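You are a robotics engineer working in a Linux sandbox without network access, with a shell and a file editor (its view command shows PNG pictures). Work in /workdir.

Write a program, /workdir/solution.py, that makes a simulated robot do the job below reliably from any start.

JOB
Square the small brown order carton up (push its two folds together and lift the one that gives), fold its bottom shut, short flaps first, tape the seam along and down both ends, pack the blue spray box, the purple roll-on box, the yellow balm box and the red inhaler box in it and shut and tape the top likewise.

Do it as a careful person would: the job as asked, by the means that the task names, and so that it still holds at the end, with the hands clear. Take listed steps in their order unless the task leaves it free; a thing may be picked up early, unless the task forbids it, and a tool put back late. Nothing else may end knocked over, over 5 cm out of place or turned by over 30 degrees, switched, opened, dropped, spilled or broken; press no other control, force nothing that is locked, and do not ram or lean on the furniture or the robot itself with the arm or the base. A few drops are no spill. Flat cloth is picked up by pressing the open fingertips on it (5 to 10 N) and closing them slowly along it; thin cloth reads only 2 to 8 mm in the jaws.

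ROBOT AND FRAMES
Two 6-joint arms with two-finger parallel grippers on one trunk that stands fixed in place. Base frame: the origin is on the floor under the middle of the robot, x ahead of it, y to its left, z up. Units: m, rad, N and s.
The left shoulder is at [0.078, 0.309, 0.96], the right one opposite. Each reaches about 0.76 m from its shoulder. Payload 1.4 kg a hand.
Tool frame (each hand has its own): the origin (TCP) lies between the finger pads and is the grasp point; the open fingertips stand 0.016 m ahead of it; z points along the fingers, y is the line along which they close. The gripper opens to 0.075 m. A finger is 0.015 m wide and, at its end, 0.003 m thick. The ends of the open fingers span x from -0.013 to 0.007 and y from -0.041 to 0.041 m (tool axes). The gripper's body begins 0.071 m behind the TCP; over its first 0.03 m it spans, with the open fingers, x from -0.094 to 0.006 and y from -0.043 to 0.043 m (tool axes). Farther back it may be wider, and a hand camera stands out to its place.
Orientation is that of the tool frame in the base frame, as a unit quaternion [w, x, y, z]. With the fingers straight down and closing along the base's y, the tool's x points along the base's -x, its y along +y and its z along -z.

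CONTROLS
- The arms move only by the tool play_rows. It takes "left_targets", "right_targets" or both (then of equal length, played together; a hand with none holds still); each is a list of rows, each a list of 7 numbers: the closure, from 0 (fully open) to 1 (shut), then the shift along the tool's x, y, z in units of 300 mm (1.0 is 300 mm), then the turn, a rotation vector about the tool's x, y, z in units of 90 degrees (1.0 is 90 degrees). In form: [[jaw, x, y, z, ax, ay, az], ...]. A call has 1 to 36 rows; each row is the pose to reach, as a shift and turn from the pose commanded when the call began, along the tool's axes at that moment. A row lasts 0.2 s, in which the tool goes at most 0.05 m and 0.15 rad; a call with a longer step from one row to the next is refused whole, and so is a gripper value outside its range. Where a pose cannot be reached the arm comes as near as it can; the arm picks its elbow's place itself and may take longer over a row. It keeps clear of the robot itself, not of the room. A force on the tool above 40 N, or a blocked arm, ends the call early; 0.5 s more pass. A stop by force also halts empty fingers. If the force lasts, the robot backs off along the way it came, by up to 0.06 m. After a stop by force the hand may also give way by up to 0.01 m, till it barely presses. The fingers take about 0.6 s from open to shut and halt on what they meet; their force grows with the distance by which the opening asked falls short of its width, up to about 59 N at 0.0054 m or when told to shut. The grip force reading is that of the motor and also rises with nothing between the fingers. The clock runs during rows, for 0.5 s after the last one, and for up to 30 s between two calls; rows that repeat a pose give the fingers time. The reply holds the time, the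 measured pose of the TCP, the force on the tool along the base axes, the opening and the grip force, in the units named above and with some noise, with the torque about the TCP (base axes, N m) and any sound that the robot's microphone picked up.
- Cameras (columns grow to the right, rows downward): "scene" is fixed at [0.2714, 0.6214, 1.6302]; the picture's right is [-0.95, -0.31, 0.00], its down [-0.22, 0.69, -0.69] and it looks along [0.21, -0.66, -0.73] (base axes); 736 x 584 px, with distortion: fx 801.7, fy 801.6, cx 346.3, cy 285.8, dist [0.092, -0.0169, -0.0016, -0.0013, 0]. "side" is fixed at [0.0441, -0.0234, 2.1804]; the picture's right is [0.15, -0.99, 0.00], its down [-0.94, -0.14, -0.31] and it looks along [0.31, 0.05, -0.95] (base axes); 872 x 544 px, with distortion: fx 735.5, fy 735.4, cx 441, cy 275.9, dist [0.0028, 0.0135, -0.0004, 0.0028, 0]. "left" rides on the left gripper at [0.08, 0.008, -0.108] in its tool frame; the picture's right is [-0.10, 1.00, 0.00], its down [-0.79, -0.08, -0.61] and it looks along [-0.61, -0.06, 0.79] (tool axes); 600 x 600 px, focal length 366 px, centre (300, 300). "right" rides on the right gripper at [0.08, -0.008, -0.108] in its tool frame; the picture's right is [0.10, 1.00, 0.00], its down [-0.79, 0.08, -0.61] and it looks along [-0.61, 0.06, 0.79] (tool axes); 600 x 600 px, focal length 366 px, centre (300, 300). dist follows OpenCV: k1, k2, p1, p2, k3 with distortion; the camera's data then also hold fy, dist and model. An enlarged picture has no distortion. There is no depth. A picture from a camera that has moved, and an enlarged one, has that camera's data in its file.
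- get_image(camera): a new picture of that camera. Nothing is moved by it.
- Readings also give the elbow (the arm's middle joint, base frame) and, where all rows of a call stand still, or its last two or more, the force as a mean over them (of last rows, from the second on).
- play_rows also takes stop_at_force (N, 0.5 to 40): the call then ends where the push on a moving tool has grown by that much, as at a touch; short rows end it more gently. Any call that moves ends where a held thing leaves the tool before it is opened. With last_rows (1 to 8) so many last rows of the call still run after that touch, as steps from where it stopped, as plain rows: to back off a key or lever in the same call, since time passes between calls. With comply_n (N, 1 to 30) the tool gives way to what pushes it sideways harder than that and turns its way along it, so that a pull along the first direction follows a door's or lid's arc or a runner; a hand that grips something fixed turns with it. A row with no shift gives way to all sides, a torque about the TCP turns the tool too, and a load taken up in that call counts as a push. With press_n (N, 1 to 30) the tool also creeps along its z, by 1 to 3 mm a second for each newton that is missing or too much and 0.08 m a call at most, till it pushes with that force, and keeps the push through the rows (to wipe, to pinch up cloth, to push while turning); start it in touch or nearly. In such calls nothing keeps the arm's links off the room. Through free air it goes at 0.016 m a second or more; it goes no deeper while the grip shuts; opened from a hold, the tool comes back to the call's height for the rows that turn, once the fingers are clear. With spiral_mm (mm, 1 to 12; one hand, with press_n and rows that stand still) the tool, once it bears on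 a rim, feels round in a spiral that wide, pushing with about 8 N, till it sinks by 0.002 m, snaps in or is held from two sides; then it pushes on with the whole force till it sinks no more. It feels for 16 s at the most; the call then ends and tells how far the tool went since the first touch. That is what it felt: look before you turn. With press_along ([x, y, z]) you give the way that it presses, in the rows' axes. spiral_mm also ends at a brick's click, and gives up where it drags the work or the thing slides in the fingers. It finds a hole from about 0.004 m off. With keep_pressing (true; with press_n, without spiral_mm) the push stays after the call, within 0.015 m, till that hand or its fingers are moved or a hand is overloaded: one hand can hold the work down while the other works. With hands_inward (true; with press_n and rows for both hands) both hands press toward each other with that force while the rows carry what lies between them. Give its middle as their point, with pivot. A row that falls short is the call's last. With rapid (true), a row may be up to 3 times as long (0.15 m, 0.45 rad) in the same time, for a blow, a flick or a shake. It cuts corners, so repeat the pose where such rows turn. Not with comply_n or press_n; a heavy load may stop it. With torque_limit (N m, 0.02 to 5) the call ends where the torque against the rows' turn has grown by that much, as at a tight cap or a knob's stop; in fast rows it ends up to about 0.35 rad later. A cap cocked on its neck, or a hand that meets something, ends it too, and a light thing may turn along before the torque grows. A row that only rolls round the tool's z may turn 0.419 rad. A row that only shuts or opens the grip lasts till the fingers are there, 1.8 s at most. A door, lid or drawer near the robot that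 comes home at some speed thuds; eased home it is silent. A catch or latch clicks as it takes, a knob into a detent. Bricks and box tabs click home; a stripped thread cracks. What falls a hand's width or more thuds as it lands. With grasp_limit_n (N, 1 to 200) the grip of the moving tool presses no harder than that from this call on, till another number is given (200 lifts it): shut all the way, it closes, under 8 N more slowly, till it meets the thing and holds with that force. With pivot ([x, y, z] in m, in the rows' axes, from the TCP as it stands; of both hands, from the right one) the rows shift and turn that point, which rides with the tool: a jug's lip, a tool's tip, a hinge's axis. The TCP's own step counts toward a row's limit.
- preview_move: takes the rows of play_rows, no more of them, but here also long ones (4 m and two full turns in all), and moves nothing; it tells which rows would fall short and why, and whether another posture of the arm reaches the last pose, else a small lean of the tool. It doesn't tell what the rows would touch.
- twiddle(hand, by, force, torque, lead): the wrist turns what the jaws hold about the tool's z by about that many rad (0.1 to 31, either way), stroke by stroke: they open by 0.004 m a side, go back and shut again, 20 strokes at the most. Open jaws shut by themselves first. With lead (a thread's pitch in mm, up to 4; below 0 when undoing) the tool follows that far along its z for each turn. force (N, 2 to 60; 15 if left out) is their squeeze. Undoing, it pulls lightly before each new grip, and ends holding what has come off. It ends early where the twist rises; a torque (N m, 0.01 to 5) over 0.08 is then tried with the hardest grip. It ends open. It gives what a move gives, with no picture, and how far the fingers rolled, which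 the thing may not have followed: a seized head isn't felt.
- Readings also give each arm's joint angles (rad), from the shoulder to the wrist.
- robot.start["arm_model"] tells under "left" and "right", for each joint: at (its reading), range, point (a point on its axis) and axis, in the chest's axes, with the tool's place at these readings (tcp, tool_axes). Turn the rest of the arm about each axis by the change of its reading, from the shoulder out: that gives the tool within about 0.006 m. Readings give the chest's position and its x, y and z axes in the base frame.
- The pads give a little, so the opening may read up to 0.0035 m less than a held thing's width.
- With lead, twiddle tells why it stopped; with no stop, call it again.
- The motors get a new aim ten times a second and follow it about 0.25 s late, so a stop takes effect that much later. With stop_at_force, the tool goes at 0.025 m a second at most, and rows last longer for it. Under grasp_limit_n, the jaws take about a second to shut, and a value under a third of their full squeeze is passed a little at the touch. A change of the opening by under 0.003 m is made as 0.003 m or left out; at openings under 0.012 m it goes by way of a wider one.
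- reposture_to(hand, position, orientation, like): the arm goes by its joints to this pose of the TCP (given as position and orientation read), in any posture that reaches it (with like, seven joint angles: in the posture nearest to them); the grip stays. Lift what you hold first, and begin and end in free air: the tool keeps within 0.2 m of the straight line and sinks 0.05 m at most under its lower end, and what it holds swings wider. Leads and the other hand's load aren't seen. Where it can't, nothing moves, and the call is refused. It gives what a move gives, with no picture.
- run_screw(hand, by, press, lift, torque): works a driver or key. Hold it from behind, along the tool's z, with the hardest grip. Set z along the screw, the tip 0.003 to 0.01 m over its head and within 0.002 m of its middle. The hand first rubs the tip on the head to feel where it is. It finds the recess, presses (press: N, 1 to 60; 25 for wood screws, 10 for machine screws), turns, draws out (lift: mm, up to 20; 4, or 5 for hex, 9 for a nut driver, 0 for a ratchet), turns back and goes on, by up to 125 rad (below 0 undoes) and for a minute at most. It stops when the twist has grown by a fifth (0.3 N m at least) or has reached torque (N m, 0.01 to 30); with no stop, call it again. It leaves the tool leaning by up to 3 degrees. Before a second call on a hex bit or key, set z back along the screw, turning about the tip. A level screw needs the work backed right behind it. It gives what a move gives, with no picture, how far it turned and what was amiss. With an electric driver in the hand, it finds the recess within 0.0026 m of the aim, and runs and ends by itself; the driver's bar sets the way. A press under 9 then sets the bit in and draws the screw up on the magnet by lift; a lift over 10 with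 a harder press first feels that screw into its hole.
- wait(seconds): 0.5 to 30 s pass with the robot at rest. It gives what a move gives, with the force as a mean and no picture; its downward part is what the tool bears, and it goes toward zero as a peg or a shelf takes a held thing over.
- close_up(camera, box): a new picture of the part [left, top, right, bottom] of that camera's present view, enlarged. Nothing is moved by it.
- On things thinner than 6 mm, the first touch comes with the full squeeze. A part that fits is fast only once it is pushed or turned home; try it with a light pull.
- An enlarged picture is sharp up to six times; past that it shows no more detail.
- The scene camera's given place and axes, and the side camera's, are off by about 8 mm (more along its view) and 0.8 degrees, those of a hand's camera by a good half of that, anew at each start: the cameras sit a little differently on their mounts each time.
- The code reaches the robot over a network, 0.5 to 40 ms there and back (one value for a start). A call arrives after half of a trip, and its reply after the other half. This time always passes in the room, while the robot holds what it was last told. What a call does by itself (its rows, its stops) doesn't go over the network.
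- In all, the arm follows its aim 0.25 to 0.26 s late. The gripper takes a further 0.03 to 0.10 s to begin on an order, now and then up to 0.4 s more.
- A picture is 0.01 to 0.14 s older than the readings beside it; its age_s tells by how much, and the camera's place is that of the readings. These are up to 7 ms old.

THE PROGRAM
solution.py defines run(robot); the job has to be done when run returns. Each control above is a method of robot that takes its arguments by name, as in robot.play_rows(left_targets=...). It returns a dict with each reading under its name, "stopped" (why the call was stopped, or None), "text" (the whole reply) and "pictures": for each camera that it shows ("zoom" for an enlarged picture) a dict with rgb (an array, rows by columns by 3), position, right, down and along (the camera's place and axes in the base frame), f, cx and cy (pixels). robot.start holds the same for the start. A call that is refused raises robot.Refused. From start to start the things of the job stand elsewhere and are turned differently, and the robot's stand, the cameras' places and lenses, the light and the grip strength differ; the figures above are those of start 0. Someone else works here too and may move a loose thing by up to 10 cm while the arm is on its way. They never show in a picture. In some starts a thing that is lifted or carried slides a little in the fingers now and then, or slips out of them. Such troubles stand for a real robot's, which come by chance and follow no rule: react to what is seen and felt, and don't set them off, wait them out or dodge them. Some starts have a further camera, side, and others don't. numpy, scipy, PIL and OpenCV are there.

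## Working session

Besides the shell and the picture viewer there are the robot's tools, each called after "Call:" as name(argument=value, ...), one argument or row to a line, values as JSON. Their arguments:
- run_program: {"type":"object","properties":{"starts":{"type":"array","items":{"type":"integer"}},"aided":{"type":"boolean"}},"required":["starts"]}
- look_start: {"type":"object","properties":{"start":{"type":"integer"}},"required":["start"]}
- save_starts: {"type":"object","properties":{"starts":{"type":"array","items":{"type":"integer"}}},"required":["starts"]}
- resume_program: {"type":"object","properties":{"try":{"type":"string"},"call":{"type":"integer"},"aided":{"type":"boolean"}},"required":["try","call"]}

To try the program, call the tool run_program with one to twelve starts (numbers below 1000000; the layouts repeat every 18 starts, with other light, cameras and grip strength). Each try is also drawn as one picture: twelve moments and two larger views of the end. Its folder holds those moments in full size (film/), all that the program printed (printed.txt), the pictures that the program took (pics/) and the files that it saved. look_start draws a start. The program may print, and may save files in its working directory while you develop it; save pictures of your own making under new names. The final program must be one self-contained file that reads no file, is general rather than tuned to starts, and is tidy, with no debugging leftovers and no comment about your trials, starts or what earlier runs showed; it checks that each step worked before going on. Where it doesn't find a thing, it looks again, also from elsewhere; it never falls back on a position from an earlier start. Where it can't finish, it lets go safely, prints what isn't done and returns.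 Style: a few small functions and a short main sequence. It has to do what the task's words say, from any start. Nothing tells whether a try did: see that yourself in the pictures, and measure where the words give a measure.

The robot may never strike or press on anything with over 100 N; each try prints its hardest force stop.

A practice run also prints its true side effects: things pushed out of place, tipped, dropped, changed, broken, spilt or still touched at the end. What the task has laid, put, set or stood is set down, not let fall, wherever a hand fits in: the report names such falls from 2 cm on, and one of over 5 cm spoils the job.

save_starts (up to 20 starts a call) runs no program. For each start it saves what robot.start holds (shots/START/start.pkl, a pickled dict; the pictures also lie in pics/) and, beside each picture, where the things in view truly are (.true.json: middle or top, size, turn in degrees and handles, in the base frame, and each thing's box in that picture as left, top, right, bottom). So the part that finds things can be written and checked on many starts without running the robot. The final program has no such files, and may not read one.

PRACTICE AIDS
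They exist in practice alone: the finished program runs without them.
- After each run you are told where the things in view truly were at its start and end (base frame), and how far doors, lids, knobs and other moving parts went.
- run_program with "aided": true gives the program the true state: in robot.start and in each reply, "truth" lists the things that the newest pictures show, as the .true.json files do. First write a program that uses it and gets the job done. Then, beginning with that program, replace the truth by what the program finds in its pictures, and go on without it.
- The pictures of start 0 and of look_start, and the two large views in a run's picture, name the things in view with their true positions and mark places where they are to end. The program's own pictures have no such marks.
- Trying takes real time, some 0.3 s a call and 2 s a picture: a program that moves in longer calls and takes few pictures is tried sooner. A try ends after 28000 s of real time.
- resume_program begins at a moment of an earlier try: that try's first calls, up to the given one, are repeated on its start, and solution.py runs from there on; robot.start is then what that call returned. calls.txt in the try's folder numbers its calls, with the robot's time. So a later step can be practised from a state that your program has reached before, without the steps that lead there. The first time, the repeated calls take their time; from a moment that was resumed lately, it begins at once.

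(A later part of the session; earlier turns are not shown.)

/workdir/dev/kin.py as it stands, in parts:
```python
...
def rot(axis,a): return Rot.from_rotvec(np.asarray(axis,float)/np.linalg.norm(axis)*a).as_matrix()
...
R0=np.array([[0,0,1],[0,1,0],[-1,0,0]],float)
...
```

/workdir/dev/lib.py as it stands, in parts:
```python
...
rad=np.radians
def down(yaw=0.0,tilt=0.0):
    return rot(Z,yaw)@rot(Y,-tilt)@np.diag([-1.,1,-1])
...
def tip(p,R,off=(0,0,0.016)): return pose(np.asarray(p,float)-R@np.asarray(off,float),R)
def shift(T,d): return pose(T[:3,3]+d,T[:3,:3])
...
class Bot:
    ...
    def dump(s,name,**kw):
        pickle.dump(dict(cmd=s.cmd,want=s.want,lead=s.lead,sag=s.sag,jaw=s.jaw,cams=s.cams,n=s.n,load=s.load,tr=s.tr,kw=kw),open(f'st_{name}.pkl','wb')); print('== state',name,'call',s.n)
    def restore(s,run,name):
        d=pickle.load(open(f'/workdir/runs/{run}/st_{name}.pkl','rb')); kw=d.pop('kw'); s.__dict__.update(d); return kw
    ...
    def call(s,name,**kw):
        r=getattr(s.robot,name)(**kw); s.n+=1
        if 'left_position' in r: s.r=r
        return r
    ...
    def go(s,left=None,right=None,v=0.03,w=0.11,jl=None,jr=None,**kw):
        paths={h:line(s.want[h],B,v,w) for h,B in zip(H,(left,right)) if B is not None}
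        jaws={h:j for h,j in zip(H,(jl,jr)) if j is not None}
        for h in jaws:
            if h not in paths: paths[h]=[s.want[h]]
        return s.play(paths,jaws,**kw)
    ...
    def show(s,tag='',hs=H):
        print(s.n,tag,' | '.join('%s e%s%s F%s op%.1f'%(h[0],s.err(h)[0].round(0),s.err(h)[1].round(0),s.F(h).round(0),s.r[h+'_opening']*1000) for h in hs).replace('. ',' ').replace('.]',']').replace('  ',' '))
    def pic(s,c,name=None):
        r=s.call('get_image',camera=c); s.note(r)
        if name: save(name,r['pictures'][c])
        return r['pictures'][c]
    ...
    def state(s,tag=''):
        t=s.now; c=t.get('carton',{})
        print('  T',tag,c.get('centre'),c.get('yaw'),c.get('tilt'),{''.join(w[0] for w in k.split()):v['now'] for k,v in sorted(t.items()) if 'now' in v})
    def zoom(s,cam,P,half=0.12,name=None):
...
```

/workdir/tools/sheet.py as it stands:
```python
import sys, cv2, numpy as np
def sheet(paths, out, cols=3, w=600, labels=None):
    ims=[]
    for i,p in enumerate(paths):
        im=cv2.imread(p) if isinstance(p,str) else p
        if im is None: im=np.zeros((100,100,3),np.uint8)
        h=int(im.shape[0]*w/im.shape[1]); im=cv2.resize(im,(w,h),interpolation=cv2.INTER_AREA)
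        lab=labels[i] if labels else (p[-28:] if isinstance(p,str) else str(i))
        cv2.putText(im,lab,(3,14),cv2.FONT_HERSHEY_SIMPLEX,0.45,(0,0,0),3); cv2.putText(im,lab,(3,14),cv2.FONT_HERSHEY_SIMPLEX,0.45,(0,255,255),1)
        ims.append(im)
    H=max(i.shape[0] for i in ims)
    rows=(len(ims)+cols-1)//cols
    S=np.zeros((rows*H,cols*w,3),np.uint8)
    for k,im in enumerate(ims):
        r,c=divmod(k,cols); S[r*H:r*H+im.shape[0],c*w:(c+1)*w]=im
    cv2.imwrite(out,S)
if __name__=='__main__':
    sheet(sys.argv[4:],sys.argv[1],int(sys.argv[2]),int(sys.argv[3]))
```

View /workdir/runs/012_start3/film.png

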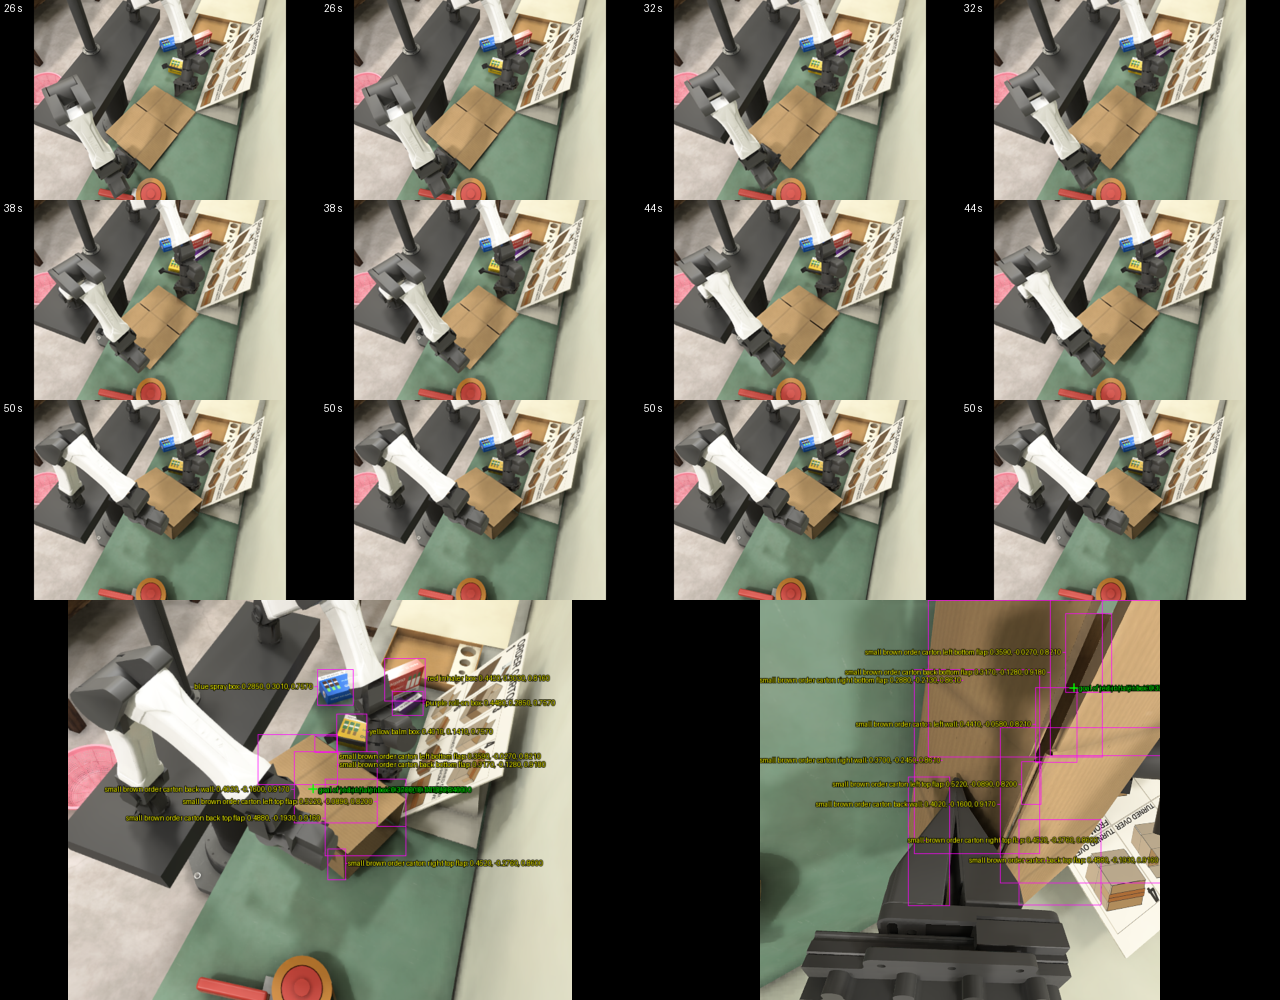

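```bash
cd /workdir; ls runs/012_start3/pics; python3 tools/sheet.py v/a.png 3 600 $(ls runs/012_start3/pics/*side.png | tail -7 | head -6)
```

```text
046_side.json
046_side.png
048_side.json
048_side.png
050_side.json
050_side.png
053_side.json
053_side.png
055_side.json
055_side.png
057_side.json
057_side.png
059_side.json
059_side.png
062_side.json
062_side.png
```

View /workdir/v/a.png

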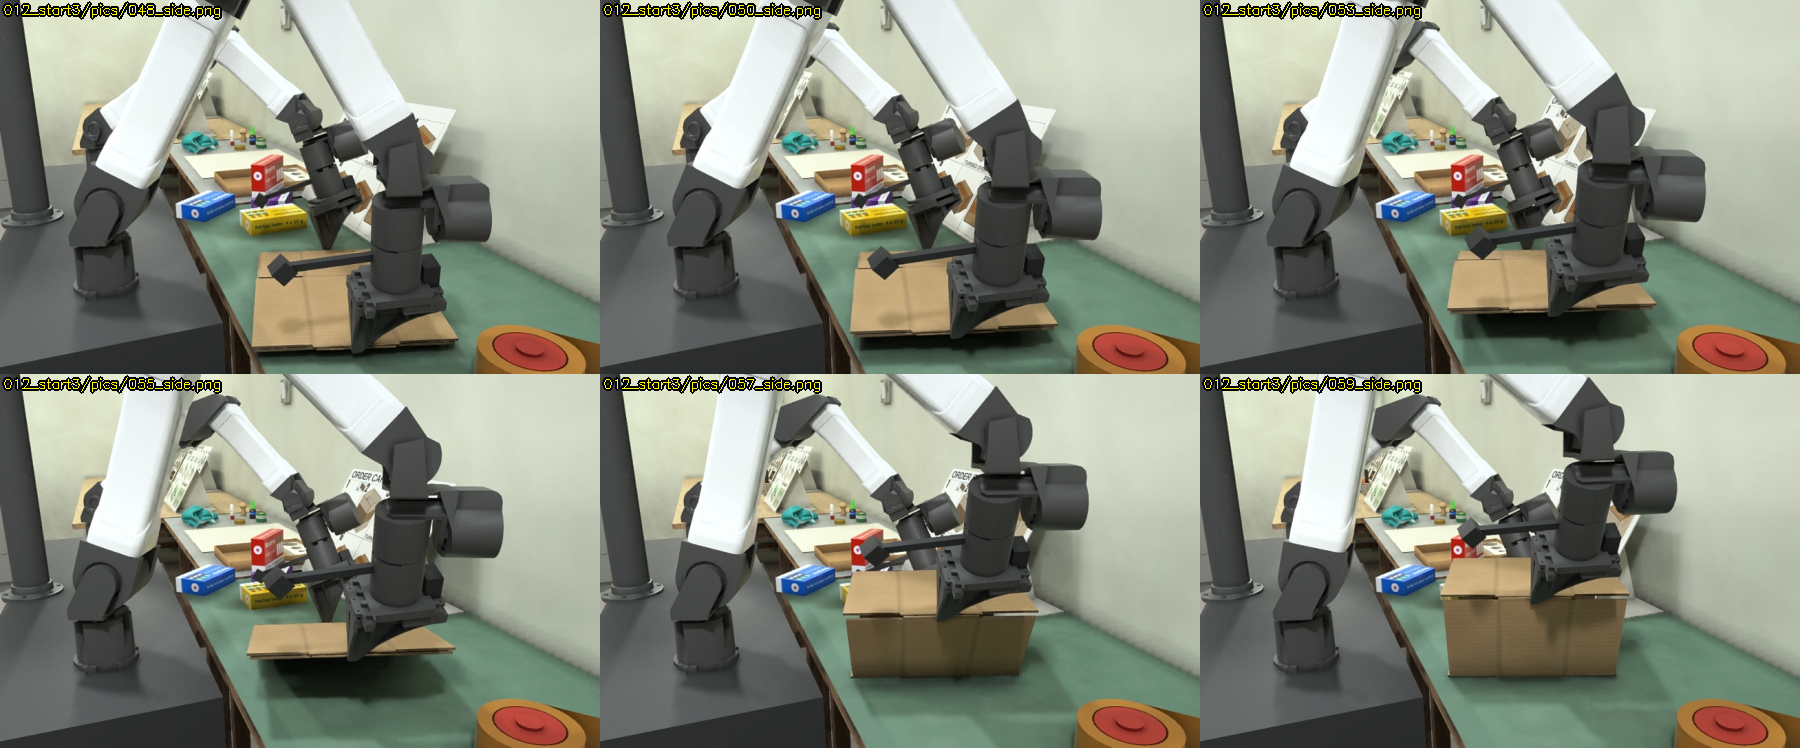

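```bash
cd /workdir; cat > solution.py <<'E'
import sys; sys.path.insert(0,'/workdir/dev')
from lib import *
def run(robot):
    b=Bot(robot); k=b.restore('010_start3','touched'); L0,R0,A,u,w=[k[n] for n in 'L0 R0 A u w'.split()]
    b.restore('012_start3','x')
    b.go(left=shift(L0,0.005*u),right=shift(b.want['right'],0.02*u-0.01*Z),v=0.005); b.pic('side'); b.state()
    for i in range(4):
        b.go(right=shift(b.want['right'],0.02*u),v=0.005); b.show(i); b.pic('side'); b.state()
    b.call('wait',seconds=10); b.pic('side'); b.state()
    b.dump('x')
E
```

```text
(no output)
```

Call:
resume_program(
  try="012_start3",
  call=51,
  aided=true,
)

```text
start 3: the program ran to its end; ended at 68 s after 12 calls; force stops 0; side effects: none; picture: runs/013_start3/film.png
truly, at the start (base frame, m): small brown order carton middle [0.395, -0.147, 0.742], turned -108.0 degrees; blue spray box middle [0.285, 0.301, 0.757], turned 43.0 degrees; small brown order carton inside top [0.35, -0.133, 0.818], turned -108.0 degrees; purple roll-on box middle [0.448, 0.285, 0.757], turned -118.0 degrees; yellow balm box middle [0.401, 0.141, 0.757], turned 2.0 degrees; red inhaler box middle [0.385, 0.06, 0.781], turned 4.0 degrees; small brown order carton left bottom flap middle [0.319, -0.097, 0.748], turned to 0.0 degrees (shut 90.0, open 0.0); small brown order carton front bottom flap middle [0.308, -0.12, 0.742], turned to 0.0 degrees (shut 90.0, open 0.0); small brown order carton left wall middle [0.403, -0.124, 0.748], turned to 2.0 degrees (shut 90.0, open 0.0); small brown order carton back bottom flap middle [0.262, -0.262, 0.751], turned to 0.0 degrees (shut 90.0, open 0.0); small brown order carton right bottom flap middle [0.258, -0.287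, 0.744], turned to -0.0 degrees (shut 90.0, open 0.0); small brown order carton back wall middle [0.349, -0.29, 0.751], turned to 178.0 degrees (shut 90.0, open 0.0); small brown order carton left top flap middle [0.486, -0.15, 0.748], turned to 0.0 degrees (shut 90.0, open 0.0); small brown order carton front top flap middle [0.482, -0.175, 0.742], turned to 0.0 degrees (shut 90.0, open 0.0); small brown order carton right wall middle [0.342, -0.314, 0.744], turned to 2.0 degrees (shut 90.0, open 0.0); carton leaflet middle [0.638, 0.12, 0.873], turned -90.0 degrees
truly, at the end (base frame, m): small brown order carton middle [0.405, -0.143, 0.742], turned -108.0 degrees; blue spray box middle [0.285, 0.301, 0.757], turned 43.0 degrees; small brown order carton inside top [0.361, -0.128, 0.818], turned -108.0 degrees; purple roll-on box middle [0.448, 0.285, 0.757], turned -118.0 degrees; yellow balm box middle [0.401, 0.141, 0.757], turned 2.0 degrees; red inhaler box middle [0.442, 0.303, 0.816], turned 50.0 degrees; small brown order carton left wall middle [0.415, -0.113, 0.775], turned to 23.5 degrees (shut 90.0, open 0.0); small brown order carton back wall middle [0.362, -0.273, 0.806], turned to 156.5 degrees (shut 90.0, open 0.0); small brown order carton left bottom flap middle [0.332, -0.085, 0.775], turned to 0.0 degrees (shut 90.0, open 0.0); small brown order carton left top flap middle [0.498, -0.14, 0.775], turned to 0.5 degrees (shut 90.0, open 0.0); small brown order carton right wall middle [0.352, -0.304, 0.772], turned to 23.5 degrees (shut 90.0, open 0.0); small brown order carton front bottom flap middle [0.319, -0.114, 0.742], turned to 0.1 degrees (shut 90.0, open 0.0); small brown order carton back bottom flap middle [0.276, -0.245, 0.806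], turned to 0.0 degrees (shut 90.0, open 0.0); small brown order carton front top flap middle [0.492, -0.171, 0.742], turned to 0.4 degrees (shut 90.0, open 0.0); small brown order carton back top flap middle [0.449, -0.302, 0.806], turned to 0.0 degrees (shut 90.0, open 0.0); small brown order carton right bottom flap middle [0.269, -0.277, 0.772], turned to -0.0 degrees (shut 90.0, open 0.0)
truly, parts that move: small brown order carton left bottom flap turns from 90 (shut) to 0 (open) degrees: 0 at the start, 0 to 0 on the way, 0 at the end; small brown order carton front bottom flap turns from 90 (shut) to 0 (open) degrees: 0 at the start, 0 to 0.2 on the way, 0.1 at the end; small brown order carton left wall turns from 90 (shut) to 0 (open) degrees: 2 at the start, 2 to 71.9 on the way, 23.5 at the end; small brown order carton back bottom flap turns from 90 (shut) to 0 (open) degrees: 0 at the start, 0 to 0 on the way, 0 at the end; small brown order carton right bottom flap turns from 90 (shut) to 0 (open) degrees: -0 at the start, -0 to -0 on the way, -0 at the end; small brown order carton back wall turns from 90 (shut) to 0 (open) degrees: 178 at the start, 108.1 to 178 on the way, 156.5 at the end; small brown order carton left top flap turns from 90 (shut) to 0 (open) degrees: 0 at the start, -0.4 to 0.5 on the way, 0.5 at the end; small brown order carton front top flap turns from 90 (shut) to 0 (open) degrees: 0 at the start, 0 to 0.4 on the way, 0.4 at the end
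  T  [0.408, -0.141, 0.767] -109.0 15 {'bbf': 0.0, 'btf': 0.0, 'bw': 119.0, 'fbf': 0.2, 'lbf': 0.0, 'ltf': 0.4, 'lw': 61.0, 'rbf': -0.0, 'rtf': 0.0, 'rw': 61.0}
54 0 l e[13 -2 1][-0 -3 1] F[ 8 -4 -3] op0.0 | r e[-1 0 -2][-1 1 -0] F[-4 2 0] op0.0
  T  [0.407, -0.139, 0.771] -109.0 17 {'bbf': 0.0, 'btf': 0.0, 'bw': 129.4, 'fbf': 0.2, 'lbf': 0.0, 'ltf': 0.5, 'lw': 50.6, 'rbf': -0.0, 'rtf': 0.0, 'rw': 50.6}
56 1 l e[12 -1 1][-0 -2 1] F[ 7 -4 -3] op0.0 | r e[ 0 -1 -0][-1 0 -0] F[-5 3 -1] op0.0
  T  [0.407, -0.139, 0.771] -109.0 17 {'bbf': 0.0, 'btf': 0.0, 'bw': 138.2, 'fbf': 0.2, 'lbf': 0.0, 'ltf': 0.5, 'lw': 41.8, 'rbf': -0.0, 'rtf': 0.0, 'rw': 41.8}
58 2 l e[11 -1 1][-0 -2 1] F[ 6 -4 -4] op0.0 | r e[ 1 -1 -1][-1 0 -0] F[-6 5 -1] op0.0
  T  [0.406, -0.141, 0.762] -108.0 12 {'bbf': 0.0, 'btf': 0.0, 'bw': 138.7, 'fbf': 0.2, 'lbf': 0.0, 'ltf': 0.5, 'lw': 41.3, 'rbf': -0.0, 'rtf': 0.0, 'rw': 41.3}
60 3 l e[10 -1 1][-1 -2 1] F[ 7 -4 -3] op0.0 | r e[-0 -1 -1][-1 0 -0] F[-6 4 -1] op0.0
  T  [0.405, -0.143, 0.742] -108.0 0 {'bbf': 0.0, 'btf': 0.0, 'bw': 147.2, 'fbf': 0.1, 'ftf': 0.4, 'lbf': 0.0, 'ltf': 0.5, 'lw': 32.8, 'rbf': -0.0, 'rw': 32.8}
  T  [0.405, -0.143, 0.742] -108.0 0 {'bbf': 0.0, 'btf': 0.0, 'bw': 156.5, 'fbf': 0.1, 'ftf': 0.4, 'lbf': 0.0, 'ltf': 0.5, 'lw': 23.5, 'rbf': -0.0, 'rw': 23.5}
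== state x call 63
```

```bash
cd /workdir
cat > solution.py <<'E'
import sys; sys.path.insert(0,'/workdir/dev')
from lib import *
def run(robot):
    b=Bot(robot); k=b.restore('010_start3','touched'); L0,R0,A,u,w=[k[n] for n in 'L0 R0 A u w'.split()]
    b.restore('013_start3','x')
    A=np.array([0.436,-0.048,0.74]); a=rad(-108)
    print(b.tr['carton'],b.want['right'])
    RL=rot(w,rad(-56))@down(a+np.pi/2,rad(10)); 
    b.go(left=tip(A-0.012*u+0.02*Z,RL),v=0.01); b.go(left=tip(A-0.006*u+0.001*Z,RL),v=0.005); b.show('L'); b.pic('side'); b.state()
    RR=rot(w,rad(35))@down(a+np.pi/2)
    def P(th,r=0.11): return A+0.2*u+r*(np.cos(rad(th))*u+np.sin(rad(th))*Z)
    b.go(right=[tip(P(23,0.15)+0.04*u+0.1*Z,RR),tip(P(23,0.15)+0.04*u-0.02*Z,RR)]); b.show('R'); b.pic('side'); b.state()
    for th in (30,45,60,75,90,105,120):
        b.go(right=tip(P(th,0.125),RR),v=0.008); b.show(th); b.pic('side'); b.state()
    b.dump('x')
    for th in (110,100,90,80,70,60):
        b.go(right=tip(P(th,0.125),RR),v=0.008); b.show(th); b.pic('side'); b.state()
    b.call('wait',seconds=10); b.pic('side'); b.state()
E
```

```text
(no output)
```

Call:
resume_program(
  try="013_start3",
  call=63,
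  aided=true,
)

```text
start 3: the program ran to its end; ended at 102 s after 33 calls; force stops 0; side effects: order carton is still touched; order carton right top is still touched; picture: runs/014_start3/film.png
truly, at the start (base frame, m): small brown order carton middle [0.395, -0.147, 0.742], turned -108.0 degrees; blue spray box middle [0.285, 0.301, 0.757], turned 43.0 degrees; small brown order carton inside top [0.35, -0.133, 0.818], turned -108.0 degrees; purple roll-on box middle [0.448, 0.285, 0.757], turned -118.0 degrees; yellow balm box middle [0.401, 0.141, 0.757], turned 2.0 degrees; red inhaler box middle [0.385, 0.06, 0.781], turned 4.0 degrees; small brown order carton left bottom flap middle [0.319, -0.097, 0.748], turned to 0.0 degrees (shut 90.0, open 0.0); small brown order carton front bottom flap middle [0.308, -0.12, 0.742], turned to 0.0 degrees (shut 90.0, open 0.0); small brown order carton left wall middle [0.403, -0.124, 0.748], turned to 2.0 degrees (shut 90.0, open 0.0); small brown order carton back bottom flap middle [0.262, -0.262, 0.751], turned to 0.0 degrees (shut 90.0, open 0.0); small brown order carton right bottom flap middle [0.258, -0.287, 0.744], turned to -0.0 degrees (shut 90.0, open 0.0); small brown order carton back wall middle [0.349, -0.29, 0.751], turned to 178.0 degrees (shut 90.0, open 0.0); small brown order carton left top flap middle [0.486, -0.15, 0.748], turned to 0.0 degrees (shut 90.0, open 0.0); small brown order carton front top flap middle [0.482, -0.175, 0.742], turned to 0.0 degrees (shut 90.0, open 0.0); small brown order carton right wall middle [0.342, -0.314, 0.744], turned to 2.0 degrees (shut 90.0, open 0.0); carton leaflet middle [0.638, 0.12, 0.873], turned -90.0 degrees
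truly, at the end (base frame, m): small brown order carton middle [0.41, -0.135, 0.769], turned -108.0 degrees; blue spray box middle [0.285, 0.301, 0.757], turned 43.0 degrees; small brown order carton inside top [0.37, -0.101, 0.842], turned -108.0 degrees; purple roll-on box middle [0.448, 0.285, 0.757], turned -118.0 degrees; yellow balm box middle [0.401, 0.141, 0.757], turned 2.0 degrees; red inhaler box middle [0.442, 0.303, 0.816], turned 50.0 degrees; small brown order carton right wall middle [0.365, -0.268, 0.857], turned to 39.4 degrees (shut 90.0, open 0.0); small brown order carton left wall middle [0.426, -0.082, 0.806], turned to 39.4 degrees (shut 90.0, open 0.0); small brown order carton right top flap middle [0.449, -0.295, 0.859], turned to 1.6 degrees (shut 90.0, open 0.0); small brown order carton back wall middle [0.382, -0.216, 0.895], turned to 140.6 degrees (shut 90.0, open 0.0); small brown order carton right bottom flap middle [0.282, -0.241, 0.856], turned to -0.0 degrees (shut 90.0, open 0.0); small brown order carton left bottom flap middle [0.343, -0.055, 0.805], turned to 0.0 degrees (shut 90.0, open 0.0); small brown order carton left top flap middle [0.509, -0.11, 0.807], turned to 1.6 degrees (shut 90.0, open 0.0); small brown order carton back top flap middle [0.469, -0.244, 0.896], turned to 0.0 degrees (shut 90.0, open 0.0); small brown order carton back bottom flap middle [0.295, -0.187, 0.894], turned to 0.0 degrees (shut 90.0, open 0.0); small brown order carton front bottom flap middle [0.323, -0.107, 0.768], turned to 0.1 degrees (shut 90.0, open 0.0)
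truly, parts that move: small brown order carton left bottom flap turns from 90 (shut) to 0 (open) degrees: 0 at the start, 0 to 0 on the way, 0 at the end; small brown order carton front bottom flap turns from 90 (shut) to 0 (open) degrees: 0 at the start, 0 to 0.2 on the way, 0.1 at the end; small brown order carton left wall turns from 90 (shut) to 0 (open) degrees: 2 at the start, 2 to 70.7 on the way, 39.4 at the end; small brown order carton back bottom flap turns from 90 (shut) to 0 (open) degrees: 0 at the start, 0 to 0 on the way, 0 at the end; small brown order carton right bottom flap turns from 90 (shut) to 0 (open) degrees: -0 at the start, -0 to -0 on the way, -0 at the end; small brown order carton back wall turns from 90 (shut) to 0 (open) degrees: 178 at the start, 109.3 to 178 on the way, 140.6 at the end; small brown order carton left top flap turns from 90 (shut) to 0 (open) degrees: 0 at the start, -0.3 to 1.9 on the way, 1.6 at the end; small brown order carton front top flap turns from 90 (shut) to 0 (open) degrees: 0 at the start, 0 to 0.4 on the way, 0.4 at the end
7}
77 90 l e[4 2 2][ 0 -0 1] F[-6 4 4] op0.0 | r e[ 1 -6 -1][-1 -0 -0] F[-2 -2 -0] op0.0
  T  [0.409, -0.134, 0.771] -109.0 17 {'bbf': 0.0, 'btf': 0.0, 'bw': 119.5, 'fbf': 0.1, 'ftf': 0.4, 'lbf': 0.0, 'ltf': 1.8, 'lw': 60.5, 'rbf': -0.0, 'rtf': 1.8, 'rw': 60.5}
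79 105 l e[4 2 2][ 0 -0 1] F[-6 3 3] op0.0 | r e[ 1 -5 -3][-2 -0 -0] F[-4 -1 0] op0.0
  T  [0.413, -0.124, 0.795] -108.0 32 {'bbf': 0.0, 'btf': 0.0, 'bw': 129.7, 'fbf': 0.1, 'ftf': 0.4, 'lbf': 0.0, 'ltf': 1.9, 'lw': 50.3, 'rbf': -0.0, 'rtf': 1.7, 'rw': 50.3}
81 120 l e[4 2 2][ 0 -0 1] F[-6 3 2] op0.0 | r e[ 1 -3 0][-1 -0 -0] F[-5 -2 2] op0.0
  T  [0.417, -0.115, 0.809] -108.0 42 {'bbf': 0.0, 'bw': 134.9, 'fbf': 0.1, 'ftf': 0.4, 'lbf': 0.0, 'ltf': 1.9, 'lw': 45.1, 'rbf': -0.0, 'rtf': 1.7, 'rw': 45.1}
== state x call 82
83 110 l e[4 2 2][ 0 -0 1] F[-4 2 3] op0.0 | r e[ 2 -1 -2][-0 -0 -1] F[ 2 1 -3] op0.0
  T  [0.415, -0.119, 0.805] -108.0 40 {'bbf': 0.0, 'btf': 0.0, 'bw': 139.6, 'fbf': 0.1, 'ftf': 0.4, 'lbf': 0.0, 'ltf': 1.7, 'lw': 40.4, 'rbf': -0.0, 'rtf': 1.6, 'rw': 40.4}
85 100 l e[4 1 2][ 0 -0 1] F[-6 3 4] op0.0 | r e[ 3 -1 -0][-0 -0 -0] F[ 3 -0 -3] op0.0
  T  [0.414, -0.122, 0.8] -108.0 36 {'bbf': 0.0, 'btf': 0.0, 'bw': 140.5, 'fbf': 0.1, 'ftf': 0.4, 'lbf': 0.0, 'ltf': 1.6, 'lw': 39.5, 'rbf': -0.0, 'rtf': 1.6, 'rw': 39.5}
87 90 l e[4 1 2][ 0 -0 1] F[-5 4 3] op0.0 | r e[ 3 -1 -1][-0 -0 -0] F[ 2 0 -5] op0.0
  T  [0.413, -0.126, 0.794] -108.0 31 {'bbf': 0.0, 'btf': 0.0, 'bw': 140.6, 'fbf': 0.1, 'ftf': 0.4, 'lbf': 0.0, 'ltf': 1.6, 'lw': 39.4, 'rbf': -0.0, 'rtf': 1.6, 'rw': 39.4}
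89 80 l e[4 1 2][ 0 -0 1] F[-4 2 4] op0.0 | r e[ 2 -2 0][-1 -0 -0] F[-2 2 -2] op0.0
  T  [0.412, -0.129, 0.787] -108.0 27 {'bbf': 0.0, 'btf': 0.0, 'bw': 140.6, 'fbf': 0.1, 'ftf': 0.4, 'lbf': 0.0, 'ltf': 1.6, 'lw': 39.4, 'rbf': -0.0, 'rtf': 1.6, 'rw': 39.4}
91 70 l e[4 1 2][ 0 -0 1] F[-4 2 2] op0.0 | r e[ 3 -3 1][-1 -0 -0] F[-3 2 1] op0.0
  T  [0.411, -0.132, 0.779] -108.0 22 {'bbf': 0.0, 'btf': 0.0, 'bw': 140.6, 'fbf': 0.1, 'ftf': 0.4, 'lbf': 0.0, 'ltf': 1.6, 'lw': 39.4, 'rbf': -0.0, 'rtf': 1.3, 'rw': 39.4}
93 60 l e[4 1 2][ 0 -0 1] F[-6 3 2] op0.0 | r e[ 4 -2 2][-1 -0 -0] F[0 2 2] op0.0
  T  [0.41, -0.135, 0.769] -108.0 15 {'bbf': 0.0, 'btf': 0.0, 'bw': 140.6, 'fbf': 0.1, 'ftf': 0.4, 'lbf': 0.0, 'ltf': 1.7, 'lw': 39.4, 'rbf': -0.0, 'rtf': 1.6, 'rw': 39.4}
  T  [0.41, -0.135, 0.769] -108.0 15 {'bbf': 0.0, 'btf': 0.0, 'bw': 140.6, 'fbf': 0.1, 'ftf': 0.4, 'lbf': 0.0, 'ltf': 1.6, 'lw': 39.4, 'rbf': -0.0, 'rtf': 1.6, 'rw': 39.4}
```

```bash
cd /workdir; cat > solution.py <<'E'
import sys; sys.path.insert(0,'/workdir/dev')
from lib import *
def run(robot):
    b=Bot(robot); k=b.restore('010_start3','touched'); L0,R0,A,u,w=[k[n] for n in 'L0 R0 A u w'.split()]
    b.restore('013_start3','x')
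    A=np.array([0.436,-0.048,0.74]); a=rad(-108)
    RL=rot(w,rad(-56))@down(a+np.pi/2,rad(10)); 
    b.go(left=tip(A-0.012*u+0.02*Z,RL),v=0.01); b.go(left=tip(A-0.006*u+0.001*Z,RL),v=0.005)
    RR=rot(w,rad(35))@down(a+np.pi/2)
    def C(th): return A+0.2*u+0.004*Z+0.15*(np.cos(rad(th))*u+np.sin(rad(th))*Z)
    def V(th,press=0.004):
        el=max(th/2,35); R=rot(w,rad(90-el))@down(a+np.pi/2,rad(10)); 
        # fingertips 75 mm apart on the two walls
        s1=0.075*np.cos(rad(th-el))/np.sin(rad(th)); p=C(th)-s1*u+0.003*Z
        n=np.cos(rad(el))*Z-np.sin(rad(el))*u
        return tip(p-0.0375*n+press*R[:,2],R)
    b.go(right=shift(V(45),0.10*u+0.02*Z),jr=0); b.go(right=shift(V(45),0.10*u-0.03*Z)); b.go(right=shift(V(45),0.03*u-0.03*Z),v=0.01); b.show('R'); b.pic('side'); b.state()
    for th in (45,60,75,90,105,120):
        b.go(right=V(th),v=0.008); b.show(th); b.pic('side'); b.state()
    b.dump('x')
    for th in (110,100,90,80):
        b.go(right=V(th,-0.003),v=0.008); b.show(th); b.pic('side'); b.state()
    b.go(right=V(80,-0.06),v=0.008); b.pic('side'); b.state()
    b.call('wait',seconds=10); b.pic('side'); b.state()
E
sed -i "s/print('  T',tag,c.get('centre'),c.get('yaw'),c.get('tilt'),{''.join(w\[0\] for w in k.split()):v\['now'\] for k,v in sorted(t.items()) if 'now' in v})/print('  T',tag,c.get('centre'),c.get('yaw'),c.get('tilt'),' '.join('%s%.0f'%(''.join(w[0] for w in k.split()),v['now']) for k,v in sorted(t.items()) if 'now' in v and abs(v['now'])>2.5 and k not in ('back wall',)))/" dev/lib.py; grep -n "print('  T'" dev/lib.py
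```

```text
106:        print('  T',tag,c.get('centre'),c.get('yaw'),c.get('tilt'),' '.join('%s%.0f'%(''.join(w[0] for w in k.split()),v['now']) for k,v in sorted(t.items()) if 'now' in v and abs(v['now'])>2.5 and k not in ('back wall',)))
```

Call:
resume_program(
  try="013_start3",
  call=63,
  aided=true,
)

```text
start 3: the program ran to its end; ended at 102 s after 30 calls; force stops 0; side effects: order carton is still touched; picture: runs/015_start3/film.png
truly, at the start (base frame, m): small brown order carton middle [0.395, -0.147, 0.742], turned -108.0 degrees; blue spray box middle [0.285, 0.301, 0.757], turned 43.0 degrees; small brown order carton inside top [0.35, -0.133, 0.818], turned -108.0 degrees; purple roll-on box middle [0.448, 0.285, 0.757], turned -118.0 degrees; yellow balm box middle [0.401, 0.141, 0.757], turned 2.0 degrees; red inhaler box middle [0.385, 0.06, 0.781], turned 4.0 degrees; small brown order carton left bottom flap middle [0.319, -0.097, 0.748], turned to 0.0 degrees (shut 90.0, open 0.0); small brown order carton front bottom flap middle [0.308, -0.12, 0.742], turned to 0.0 degrees (shut 90.0, open 0.0); small brown order carton left wall middle [0.403, -0.124, 0.748], turned to 2.0 degrees (shut 90.0, open 0.0); small brown order carton back bottom flap middle [0.262, -0.262, 0.751], turned to 0.0 degrees (shut 90.0, open 0.0); small brown order carton right bottom flap middle [0.258, -0.287, 0.744], turned to -0.0 degrees (shut 90.0, open 0.0); small brown order carton back wall middle [0.349, -0.29, 0.751], turned to 178.0 degrees (shut 90.0, open 0.0); small brown order carton left top flap middle [0.486, -0.15, 0.748], turned to 0.0 degrees (shut 90.0, open 0.0); small brown order carton front top flap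 middle [0.482, -0.175, 0.742], turned to 0.0 degrees (shut 90.0, open 0.0); small brown order carton right wall middle [0.342, -0.314, 0.744], turned to 2.0 degrees (shut 90.0, open 0.0); carton leaflet middle [0.638, 0.12, 0.873], turned -90.0 degrees
truly, at the end (base frame, m): small brown order carton middle [0.422, -0.097, 0.771], turned -110.0 degrees; blue spray box middle [0.285, 0.301, 0.757], turned 43.0 degrees; small brown order carton inside top [0.37, -0.102, 0.844], turned -110.0 degrees; purple roll-on box middle [0.448, 0.285, 0.757], turned -118.0 degrees; yellow balm box middle [0.401, 0.141, 0.757], turned 2.0 degrees; red inhaler box middle [0.442, 0.303, 0.816], turned 50.0 degrees; small brown order carton left wall middle [0.429, -0.078, 0.803], turned to 16.8 degrees (shut 90.0, open 0.0); small brown order carton left bottom flap middle [0.346, -0.048, 0.803], turned to 0.0 degrees (shut 90.0, open 0.0); small brown order carton front bottom flap middle [0.336, -0.066, 0.771], turned to 0.1 degrees (shut 90.0, open 0.0); small brown order carton left top flap middle [0.511, -0.107, 0.803], turned to 0.5 degrees (shut 90.0, open 0.0); small brown order carton front top flap middle [0.508, -0.127, 0.771], turned to 0.4 degrees (shut 90.0, open 0.0); small brown order carton back wall middle [0.371, -0.239, 0.774], turned to 163.2 degrees (shut 90.0, open 0.0); small brown order carton back bottom flap middle [0.285, -0.208, 0.774], turned to 0.0 degrees (shut 90.0, open 0.0); small brown order carton right wall middle [0.365, -0.258, 0.742], turned to 16.8 degrees (shut 90.0, open 0.0); small brown order carton back top flap middle [0.458, -0.27, 0.774], turned to 0.0 degrees (shut 90.0, open 0.0); small brown order carton right bottom flap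 middle [0.282, -0.229, 0.742], turned to 0.0 degrees (shut 90.0, open 0.0)
truly, parts that move: small brown order carton left bottom flap turns from 90 (shut) to 0 (open) degrees: 0 at the start, 0 to 0 on the way, 0 at the end; small brown order carton front bottom flap turns from 90 (shut) to 0 (open) degrees: 0 at the start, 0 to 0.1 on the way, 0.1 at the end; small brown order carton left wall turns from 90 (shut) to 0 (open) degrees: 2 at the start, 2 to 23.5 on the way, 16.8 at the end; small brown order carton back bottom flap turns from 90 (shut) to 0 (open) degrees: 0 at the start, 0 to 0 on the way, 0 at the end; small brown order carton right bottom flap turns from 90 (shut) to 0 (open) degrees: -0 at the start, -0 to -0 on the way, 0 at the end; small brown order carton back wall turns from 90 (shut) to 0 (open) degrees: 178 at the start, 156.5 to 178 on the way, 163.2 at the end; small brown order carton left top flap turns from 90 (shut) to 0 (open) degrees: 0 at the start, 0 to 0.5 on the way, 0.5 at the end; small brown order carton front top flap turns from 90 (shut) to 0 (open) degrees: 0 at the start, 0 to 0.4 on the way, 0.4 at the end
68 R l e[3 1 3][ 0 -1 0] F[-6 4 3] op0.0 | r e[-3 -2 0][-0 0 -0] F[ 0 -8 -1] op75.1
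  T  [0.422, -0.096, 0.771] -110.0 17 lw17 rw17
70 45 l e[3 0 3][ 0 -1 0] F[-5 3 3] op0.0 | r e[-0 -1 0][ 0 -1 0] F[ 3 -6 -3] op75.1
  T  [0.422, -0.096, 0.771] -110.0 17 lw17 rw17
72 60 l e[3 0 3][ 0 -1 0] F[-5 3 2] op0.0 | r e[ 2 -1 2][-0 -1 0] F[-1 -1 -3] op75.1
  T  [0.422, -0.096, 0.771] -110.0 17 lw17 rw17
74 75 l e[3 0 3][ 0 -1 0] F[-5 3 3] op0.0 | r e[ 1 -0 2][ 0 -1 0] F[ 0 -2 -3] op75.1
  T  [0.422, -0.096, 0.771] -110.0 17 lw17 rw17
76 90 l e[4 0 3][ 0 -1 0] F[-5 3 3] op0.0 | r e[1 0 3][ 1 -1 0] F[ 0 -1 -5] op75.1
  T  [0.422, -0.096, 0.771] -110.0 17 lw17 rw17
78 105 l e[4 0 3][ 0 -1 0] F[-4 3 3] op0.0 | r e[1 1 3][ 0 -1 0] F[-4 -1 -2] op75.1
  T  [0.422, -0.096, 0.771] -110.0 17 lw17 rw17
80 120 l e[4 0 3][ 0 -1 0] F[-5 3 2] op0.0 | r e[1 2 2][ 0 -1 1] F[-6 -2 -1] op75.1
  T  [0.422, -0.096, 0.771] -110.0 17 lw17 rw17
== state x call 81
82 110 l e[4 0 3][ 0 -1 0] F[-4 3 3] op0.0 | r e[ 0 -0 -1][-1 0 -1] F[ 5 1 -2] op75.1
  T  [0.422, -0.096, 0.771] -110.0 17 lw17 rw17
84 100 l e[ 4 -0 2][ 0 -1 0] F[-5 2 3] op0.0 | r e[ 0 -1 -1][-1 0 -0] F[ 6 -0 0] op75.1
  T  [0.422, -0.096, 0.771] -110.0 17 lw17 rw17
86 90 l e[ 4 -0 2][ 0 -1 0] F[-5 1 2] op0.0 | r e[ 0 -2 -1][-1 0 -1] F[1 2 1] op75.1
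  T  [0.422, -0.096, 0.771] -110.0 17 lw17 rw17
88 80 l e[ 4 -0 2][ 0 -1 0] F[-5 3 2] op0.0 | r e[-1 -0 -3][-1 1 -0] F[0 1 3] op75.1
  T  [0.422, -0.096, 0.771] -110.0 17 lw17 rw17
  T  [0.422, -0.096, 0.771] -110.0 17 lw17 rw17
  T  [0.422, -0.097, 0.771] -110.0 17 lw17 rw17
```

```bash
cd /workdir; head -20 runs/014_start3/printed.txt | cut -c1-220; python3 tools/sheet.py v/a.png 3 600 $(ls runs/014_start3/pics/*side.png | head -7 | tail -6)
```

```text
{'name': 'small brown order carton', 'centre': [0.405, -0.143, 0.742], 'size': [0.2, 0.106, 0.004], 'yaw': -108.0, 'tilt': 0, 'foot_top_z': [0.74, 0.743]} [[-0.9511  0.2676  0.1545  0.3307]
 [ 0.309   0.8236  0.4755 -0.3448]
 [ 0.      0.5    -0.866   0.8921]
 [ 0.      0.      0.      1.    ]]
65 L l e[2 2 2][ 0 -0 0] F[-7 4 3] op0.0 | r e[ 0 -2 -0][-1 0 -0] F[-4 4 0] op0.0
  T  [0.405, -0.144, 0.742] -108.0 0 {'bbf': 0.0, 'btf': 0.0, 'bw': 156.5, 'ftf': 0.4, 'lbf': 0.0, 'ltf': 0.5, 'lw': 23.5, 'rbf': -0.0, 'rtf': -0.0, 'rw': 23.5}
67 R l e[3 1 3][ 0 -1 0] F[-7 3 4] op0.0 | r e[-5 4 -1][ 0 1 -0] F[-0 -1 2] op0.0
  T  [0.405, -0.144, 0.742] -108.0 0 {'bbf': 0.0, 'btf': 0.0, 'bw': 156.5, 'ftf': 0.4, 'lbf': 0.0, 'ltf': 0.5, 'lw': 23.5, 'rbf': -0.0, 'rtf': -0.0, 'rw': 23.5}
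69 30 l e[4 2 3][ 0 -1 1] F[-7 2 4] op0.0 | r e[ -0 -10 -0][-2 -0 -0] F[ 3 -5 -2] op0.0
  T  [0.409, -0.136, 0.742] -108.0 0 {'bbf': 0.0, 'btf': 0.0, 'bw': 146.6, 'fbf': 0.1, 'lbf': 0.0, 'ltf': 0.6, 'lw': 33.4, 'rbf': -0.0, 'rtf': -0.0, 'rw': 33.4}
71 45 l e[4 2 3][ 0 -1 1] F[-6 4 4] op0.0 | r e[-1 -8 -4][-2 -0 -0] F[-1 -5 -3] op0.0
  T  [0.408, -0.136, 0.742] -109.0 0 {'bbf': 0.0, 'btf': 0.0, 'bw': 134.4, 'fbf': 0.1, 'ftf': 0.4, 'lbf': 0.0, 'ltf': 0.7, 'lw': 45.6, 'rbf': -0.0, 'rtf': -0.0, 'rw': 45.6}
73 60 l e[4 2 2][ 0 -1 1] F[-6 4 3] op0.0 | r e[-2 -7 -3][-2 0 -0] F[-1 -4 -4] op0.0
  T  [0.408, -0.136, 0.742] -109.0 0 {'bbf': 0.0, 'btf': 0.0, 'bw': 121.7, 'fbf': 0.1, 'ftf': 0.4, 'lbf': 0.0, 'ltf': 0.9, 'lw': 58.3, 'rbf': -0.0, 'rtf': -0.0, 'rw': 58.3}
75 75 l e[4 2 2][ 0 -0 1] F[-7 4 2] op0.0 | r e[-0 -5 -1][-1 0 -0] F[-0 -3 -2] op0.0
  T  [0.407, -0.137, 0.744] -109.0 1 {'bbf': 0.0, 'btf': 0.0, 'bw': 110.3, 'fbf': 0.1, 'ftf': 0.4, 'lbf': 0.0, 'ltf': 1.1, 'lw': 69.7, 'rbf': -0.0, 'rtf': -0.0, 'rw': 69.7}
77 90 l e[4 2 2][ 0 -0 1] F[-6 4 4] op0.0 | r e[ 1 -6 -1][-1 -0 -0] F[-2 -2 -0] op0.0
  T  [0.409, -0.134, 0.771] -109.0 17 {'bbf': 0.0, 'btf': 0.0, 'bw': 119.5, 'fbf': 0.1, 'ftf': 0.4, 'lbf': 0.0, 'ltf': 1.8, 'lw': 60.5, 'rbf': -0.0, 'rtf': 1.8, 'rw': 60.5}
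79 105 l e[4 2 2][ 0 -0 1] F[-6 3 3] op0.0 | r e[ 1 -5 -3][-2 -0 -0] F[-4 -1 0] op0.0
  T  [0.413, -0.124, 0.795] -108.0 32 {'bbf': 0.0, 'btf': 0.0, 'bw': 129.7, 'fbf': 0.1, 'ftf': 0.4, 'lbf': 0.0, 'ltf': 1.9, 'lw': 50.3, 'rbf': -0.0, 'rtf': 1.7, 'rw': 50.3}
```

View /workdir/v/a.png

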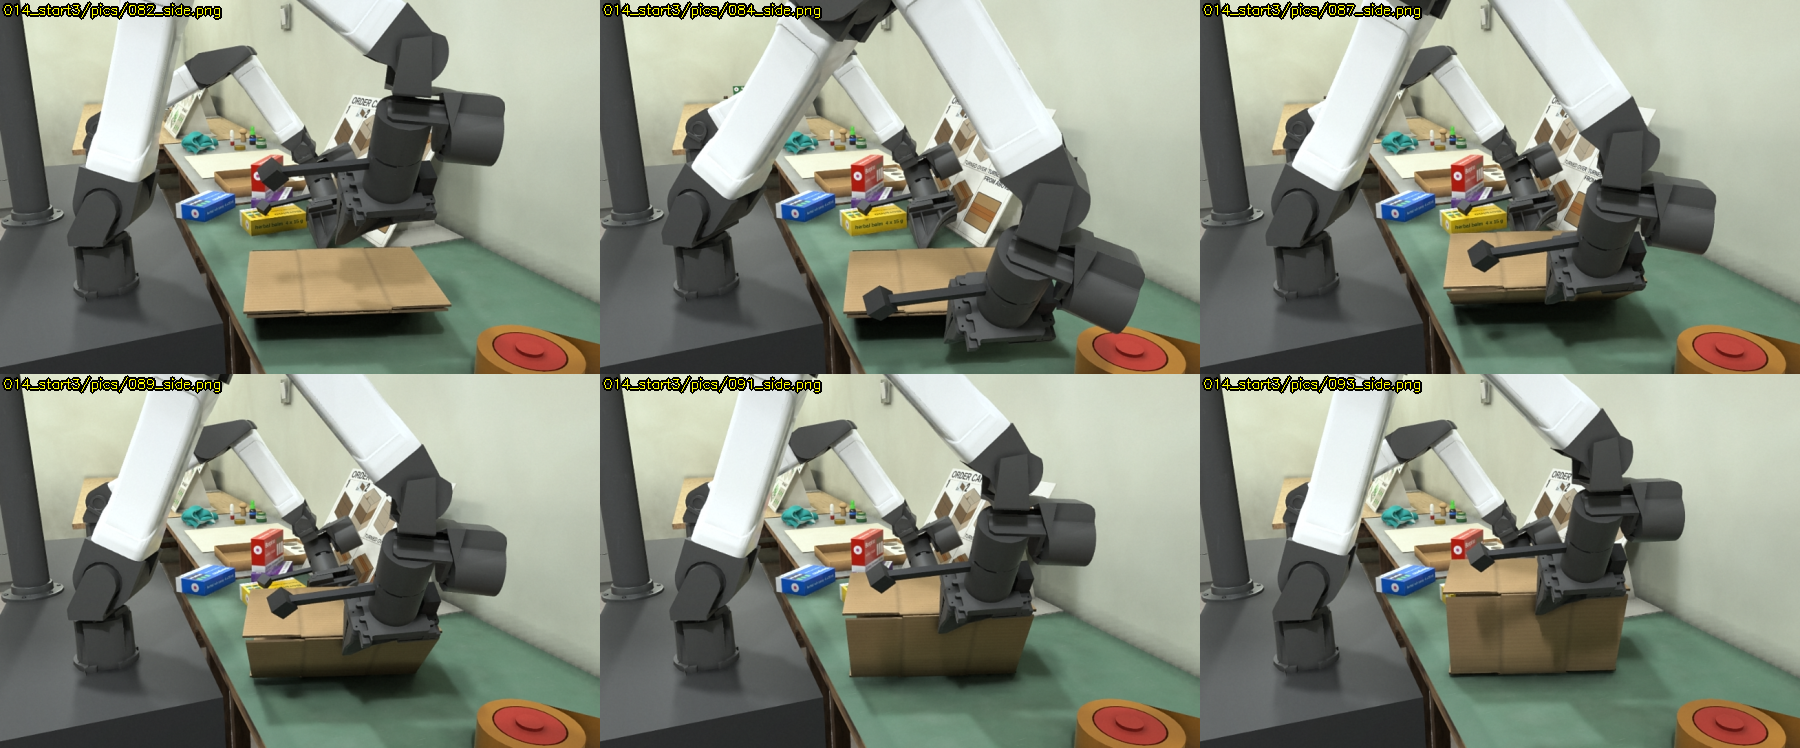

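```bash
cd /workdir; cat > solution.py <<'E'
import sys; sys.path.insert(0,'/workdir/dev')
from lib import *
def run(robot):
    b=Bot(robot); k=b.restore('010_start3','touched'); L0,R0,A,u,w=[k[n] for n in 'L0 R0 A u w'.split()]
    b.restore('013_start3','x')
    A=np.array([0.436,-0.048,0.74]); a=rad(-108)
    RL=rot(w,rad(-56))@down(a+np.pi/2,rad(10)); 
    b.go(left=tip(A-0.012*u+0.02*Z,RL),v=0.01); b.go(left=tip(A-0.006*u+0.001*Z,RL),v=0.005)
    RR=rot(w,rad(35))@down(a+np.pi/2)
    def P(th,r=0.11): return A+0.2*u+r*(np.cos(rad(th))*u+np.sin(rad(th))*Z)
    b.go(right=[tip(P(23,0.15)+0.04*u+0.1*Z,RR),tip(P(23,0.15)+0.04*u-0.02*Z,RR)])
    b.go(right=[tip(P(th,0.125),RR) for th in (30,45)],v=0.008)
    def V(th,t,press=0):
        R=rot(w,rad(t))@down(a+np.pi/2); n=R[:,1]*np.sign(R[:,1]@u)
        return tip(P(th,0.15)+0.004*Z+0.025*R[:,2]+(0.008-press)*n,R)
    for th,t in ((50,20),(55,0),(60,-10),(70,-20),(80,-25),(90,-30),(105,-35),(120,-40)):
        b.go(right=V(th,t,0.004),v=0.008); b.show(th,['right']); b.pic('side'); b.state()
    b.dump('x')
    for th,t in ((110,-35),(100,-30),(90,-30),(80,-30)):
        b.go(right=V(th,t,-0.003),v=0.008); b.show(th,['right']); b.pic('side'); b.state()
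    b.go(right=V(80,-30,-0.06),v=0.008); b.pic('side'); b.state()
    b.call('wait',seconds=10); b.pic('side'); b.state()
E
```

```text
(no output)
```

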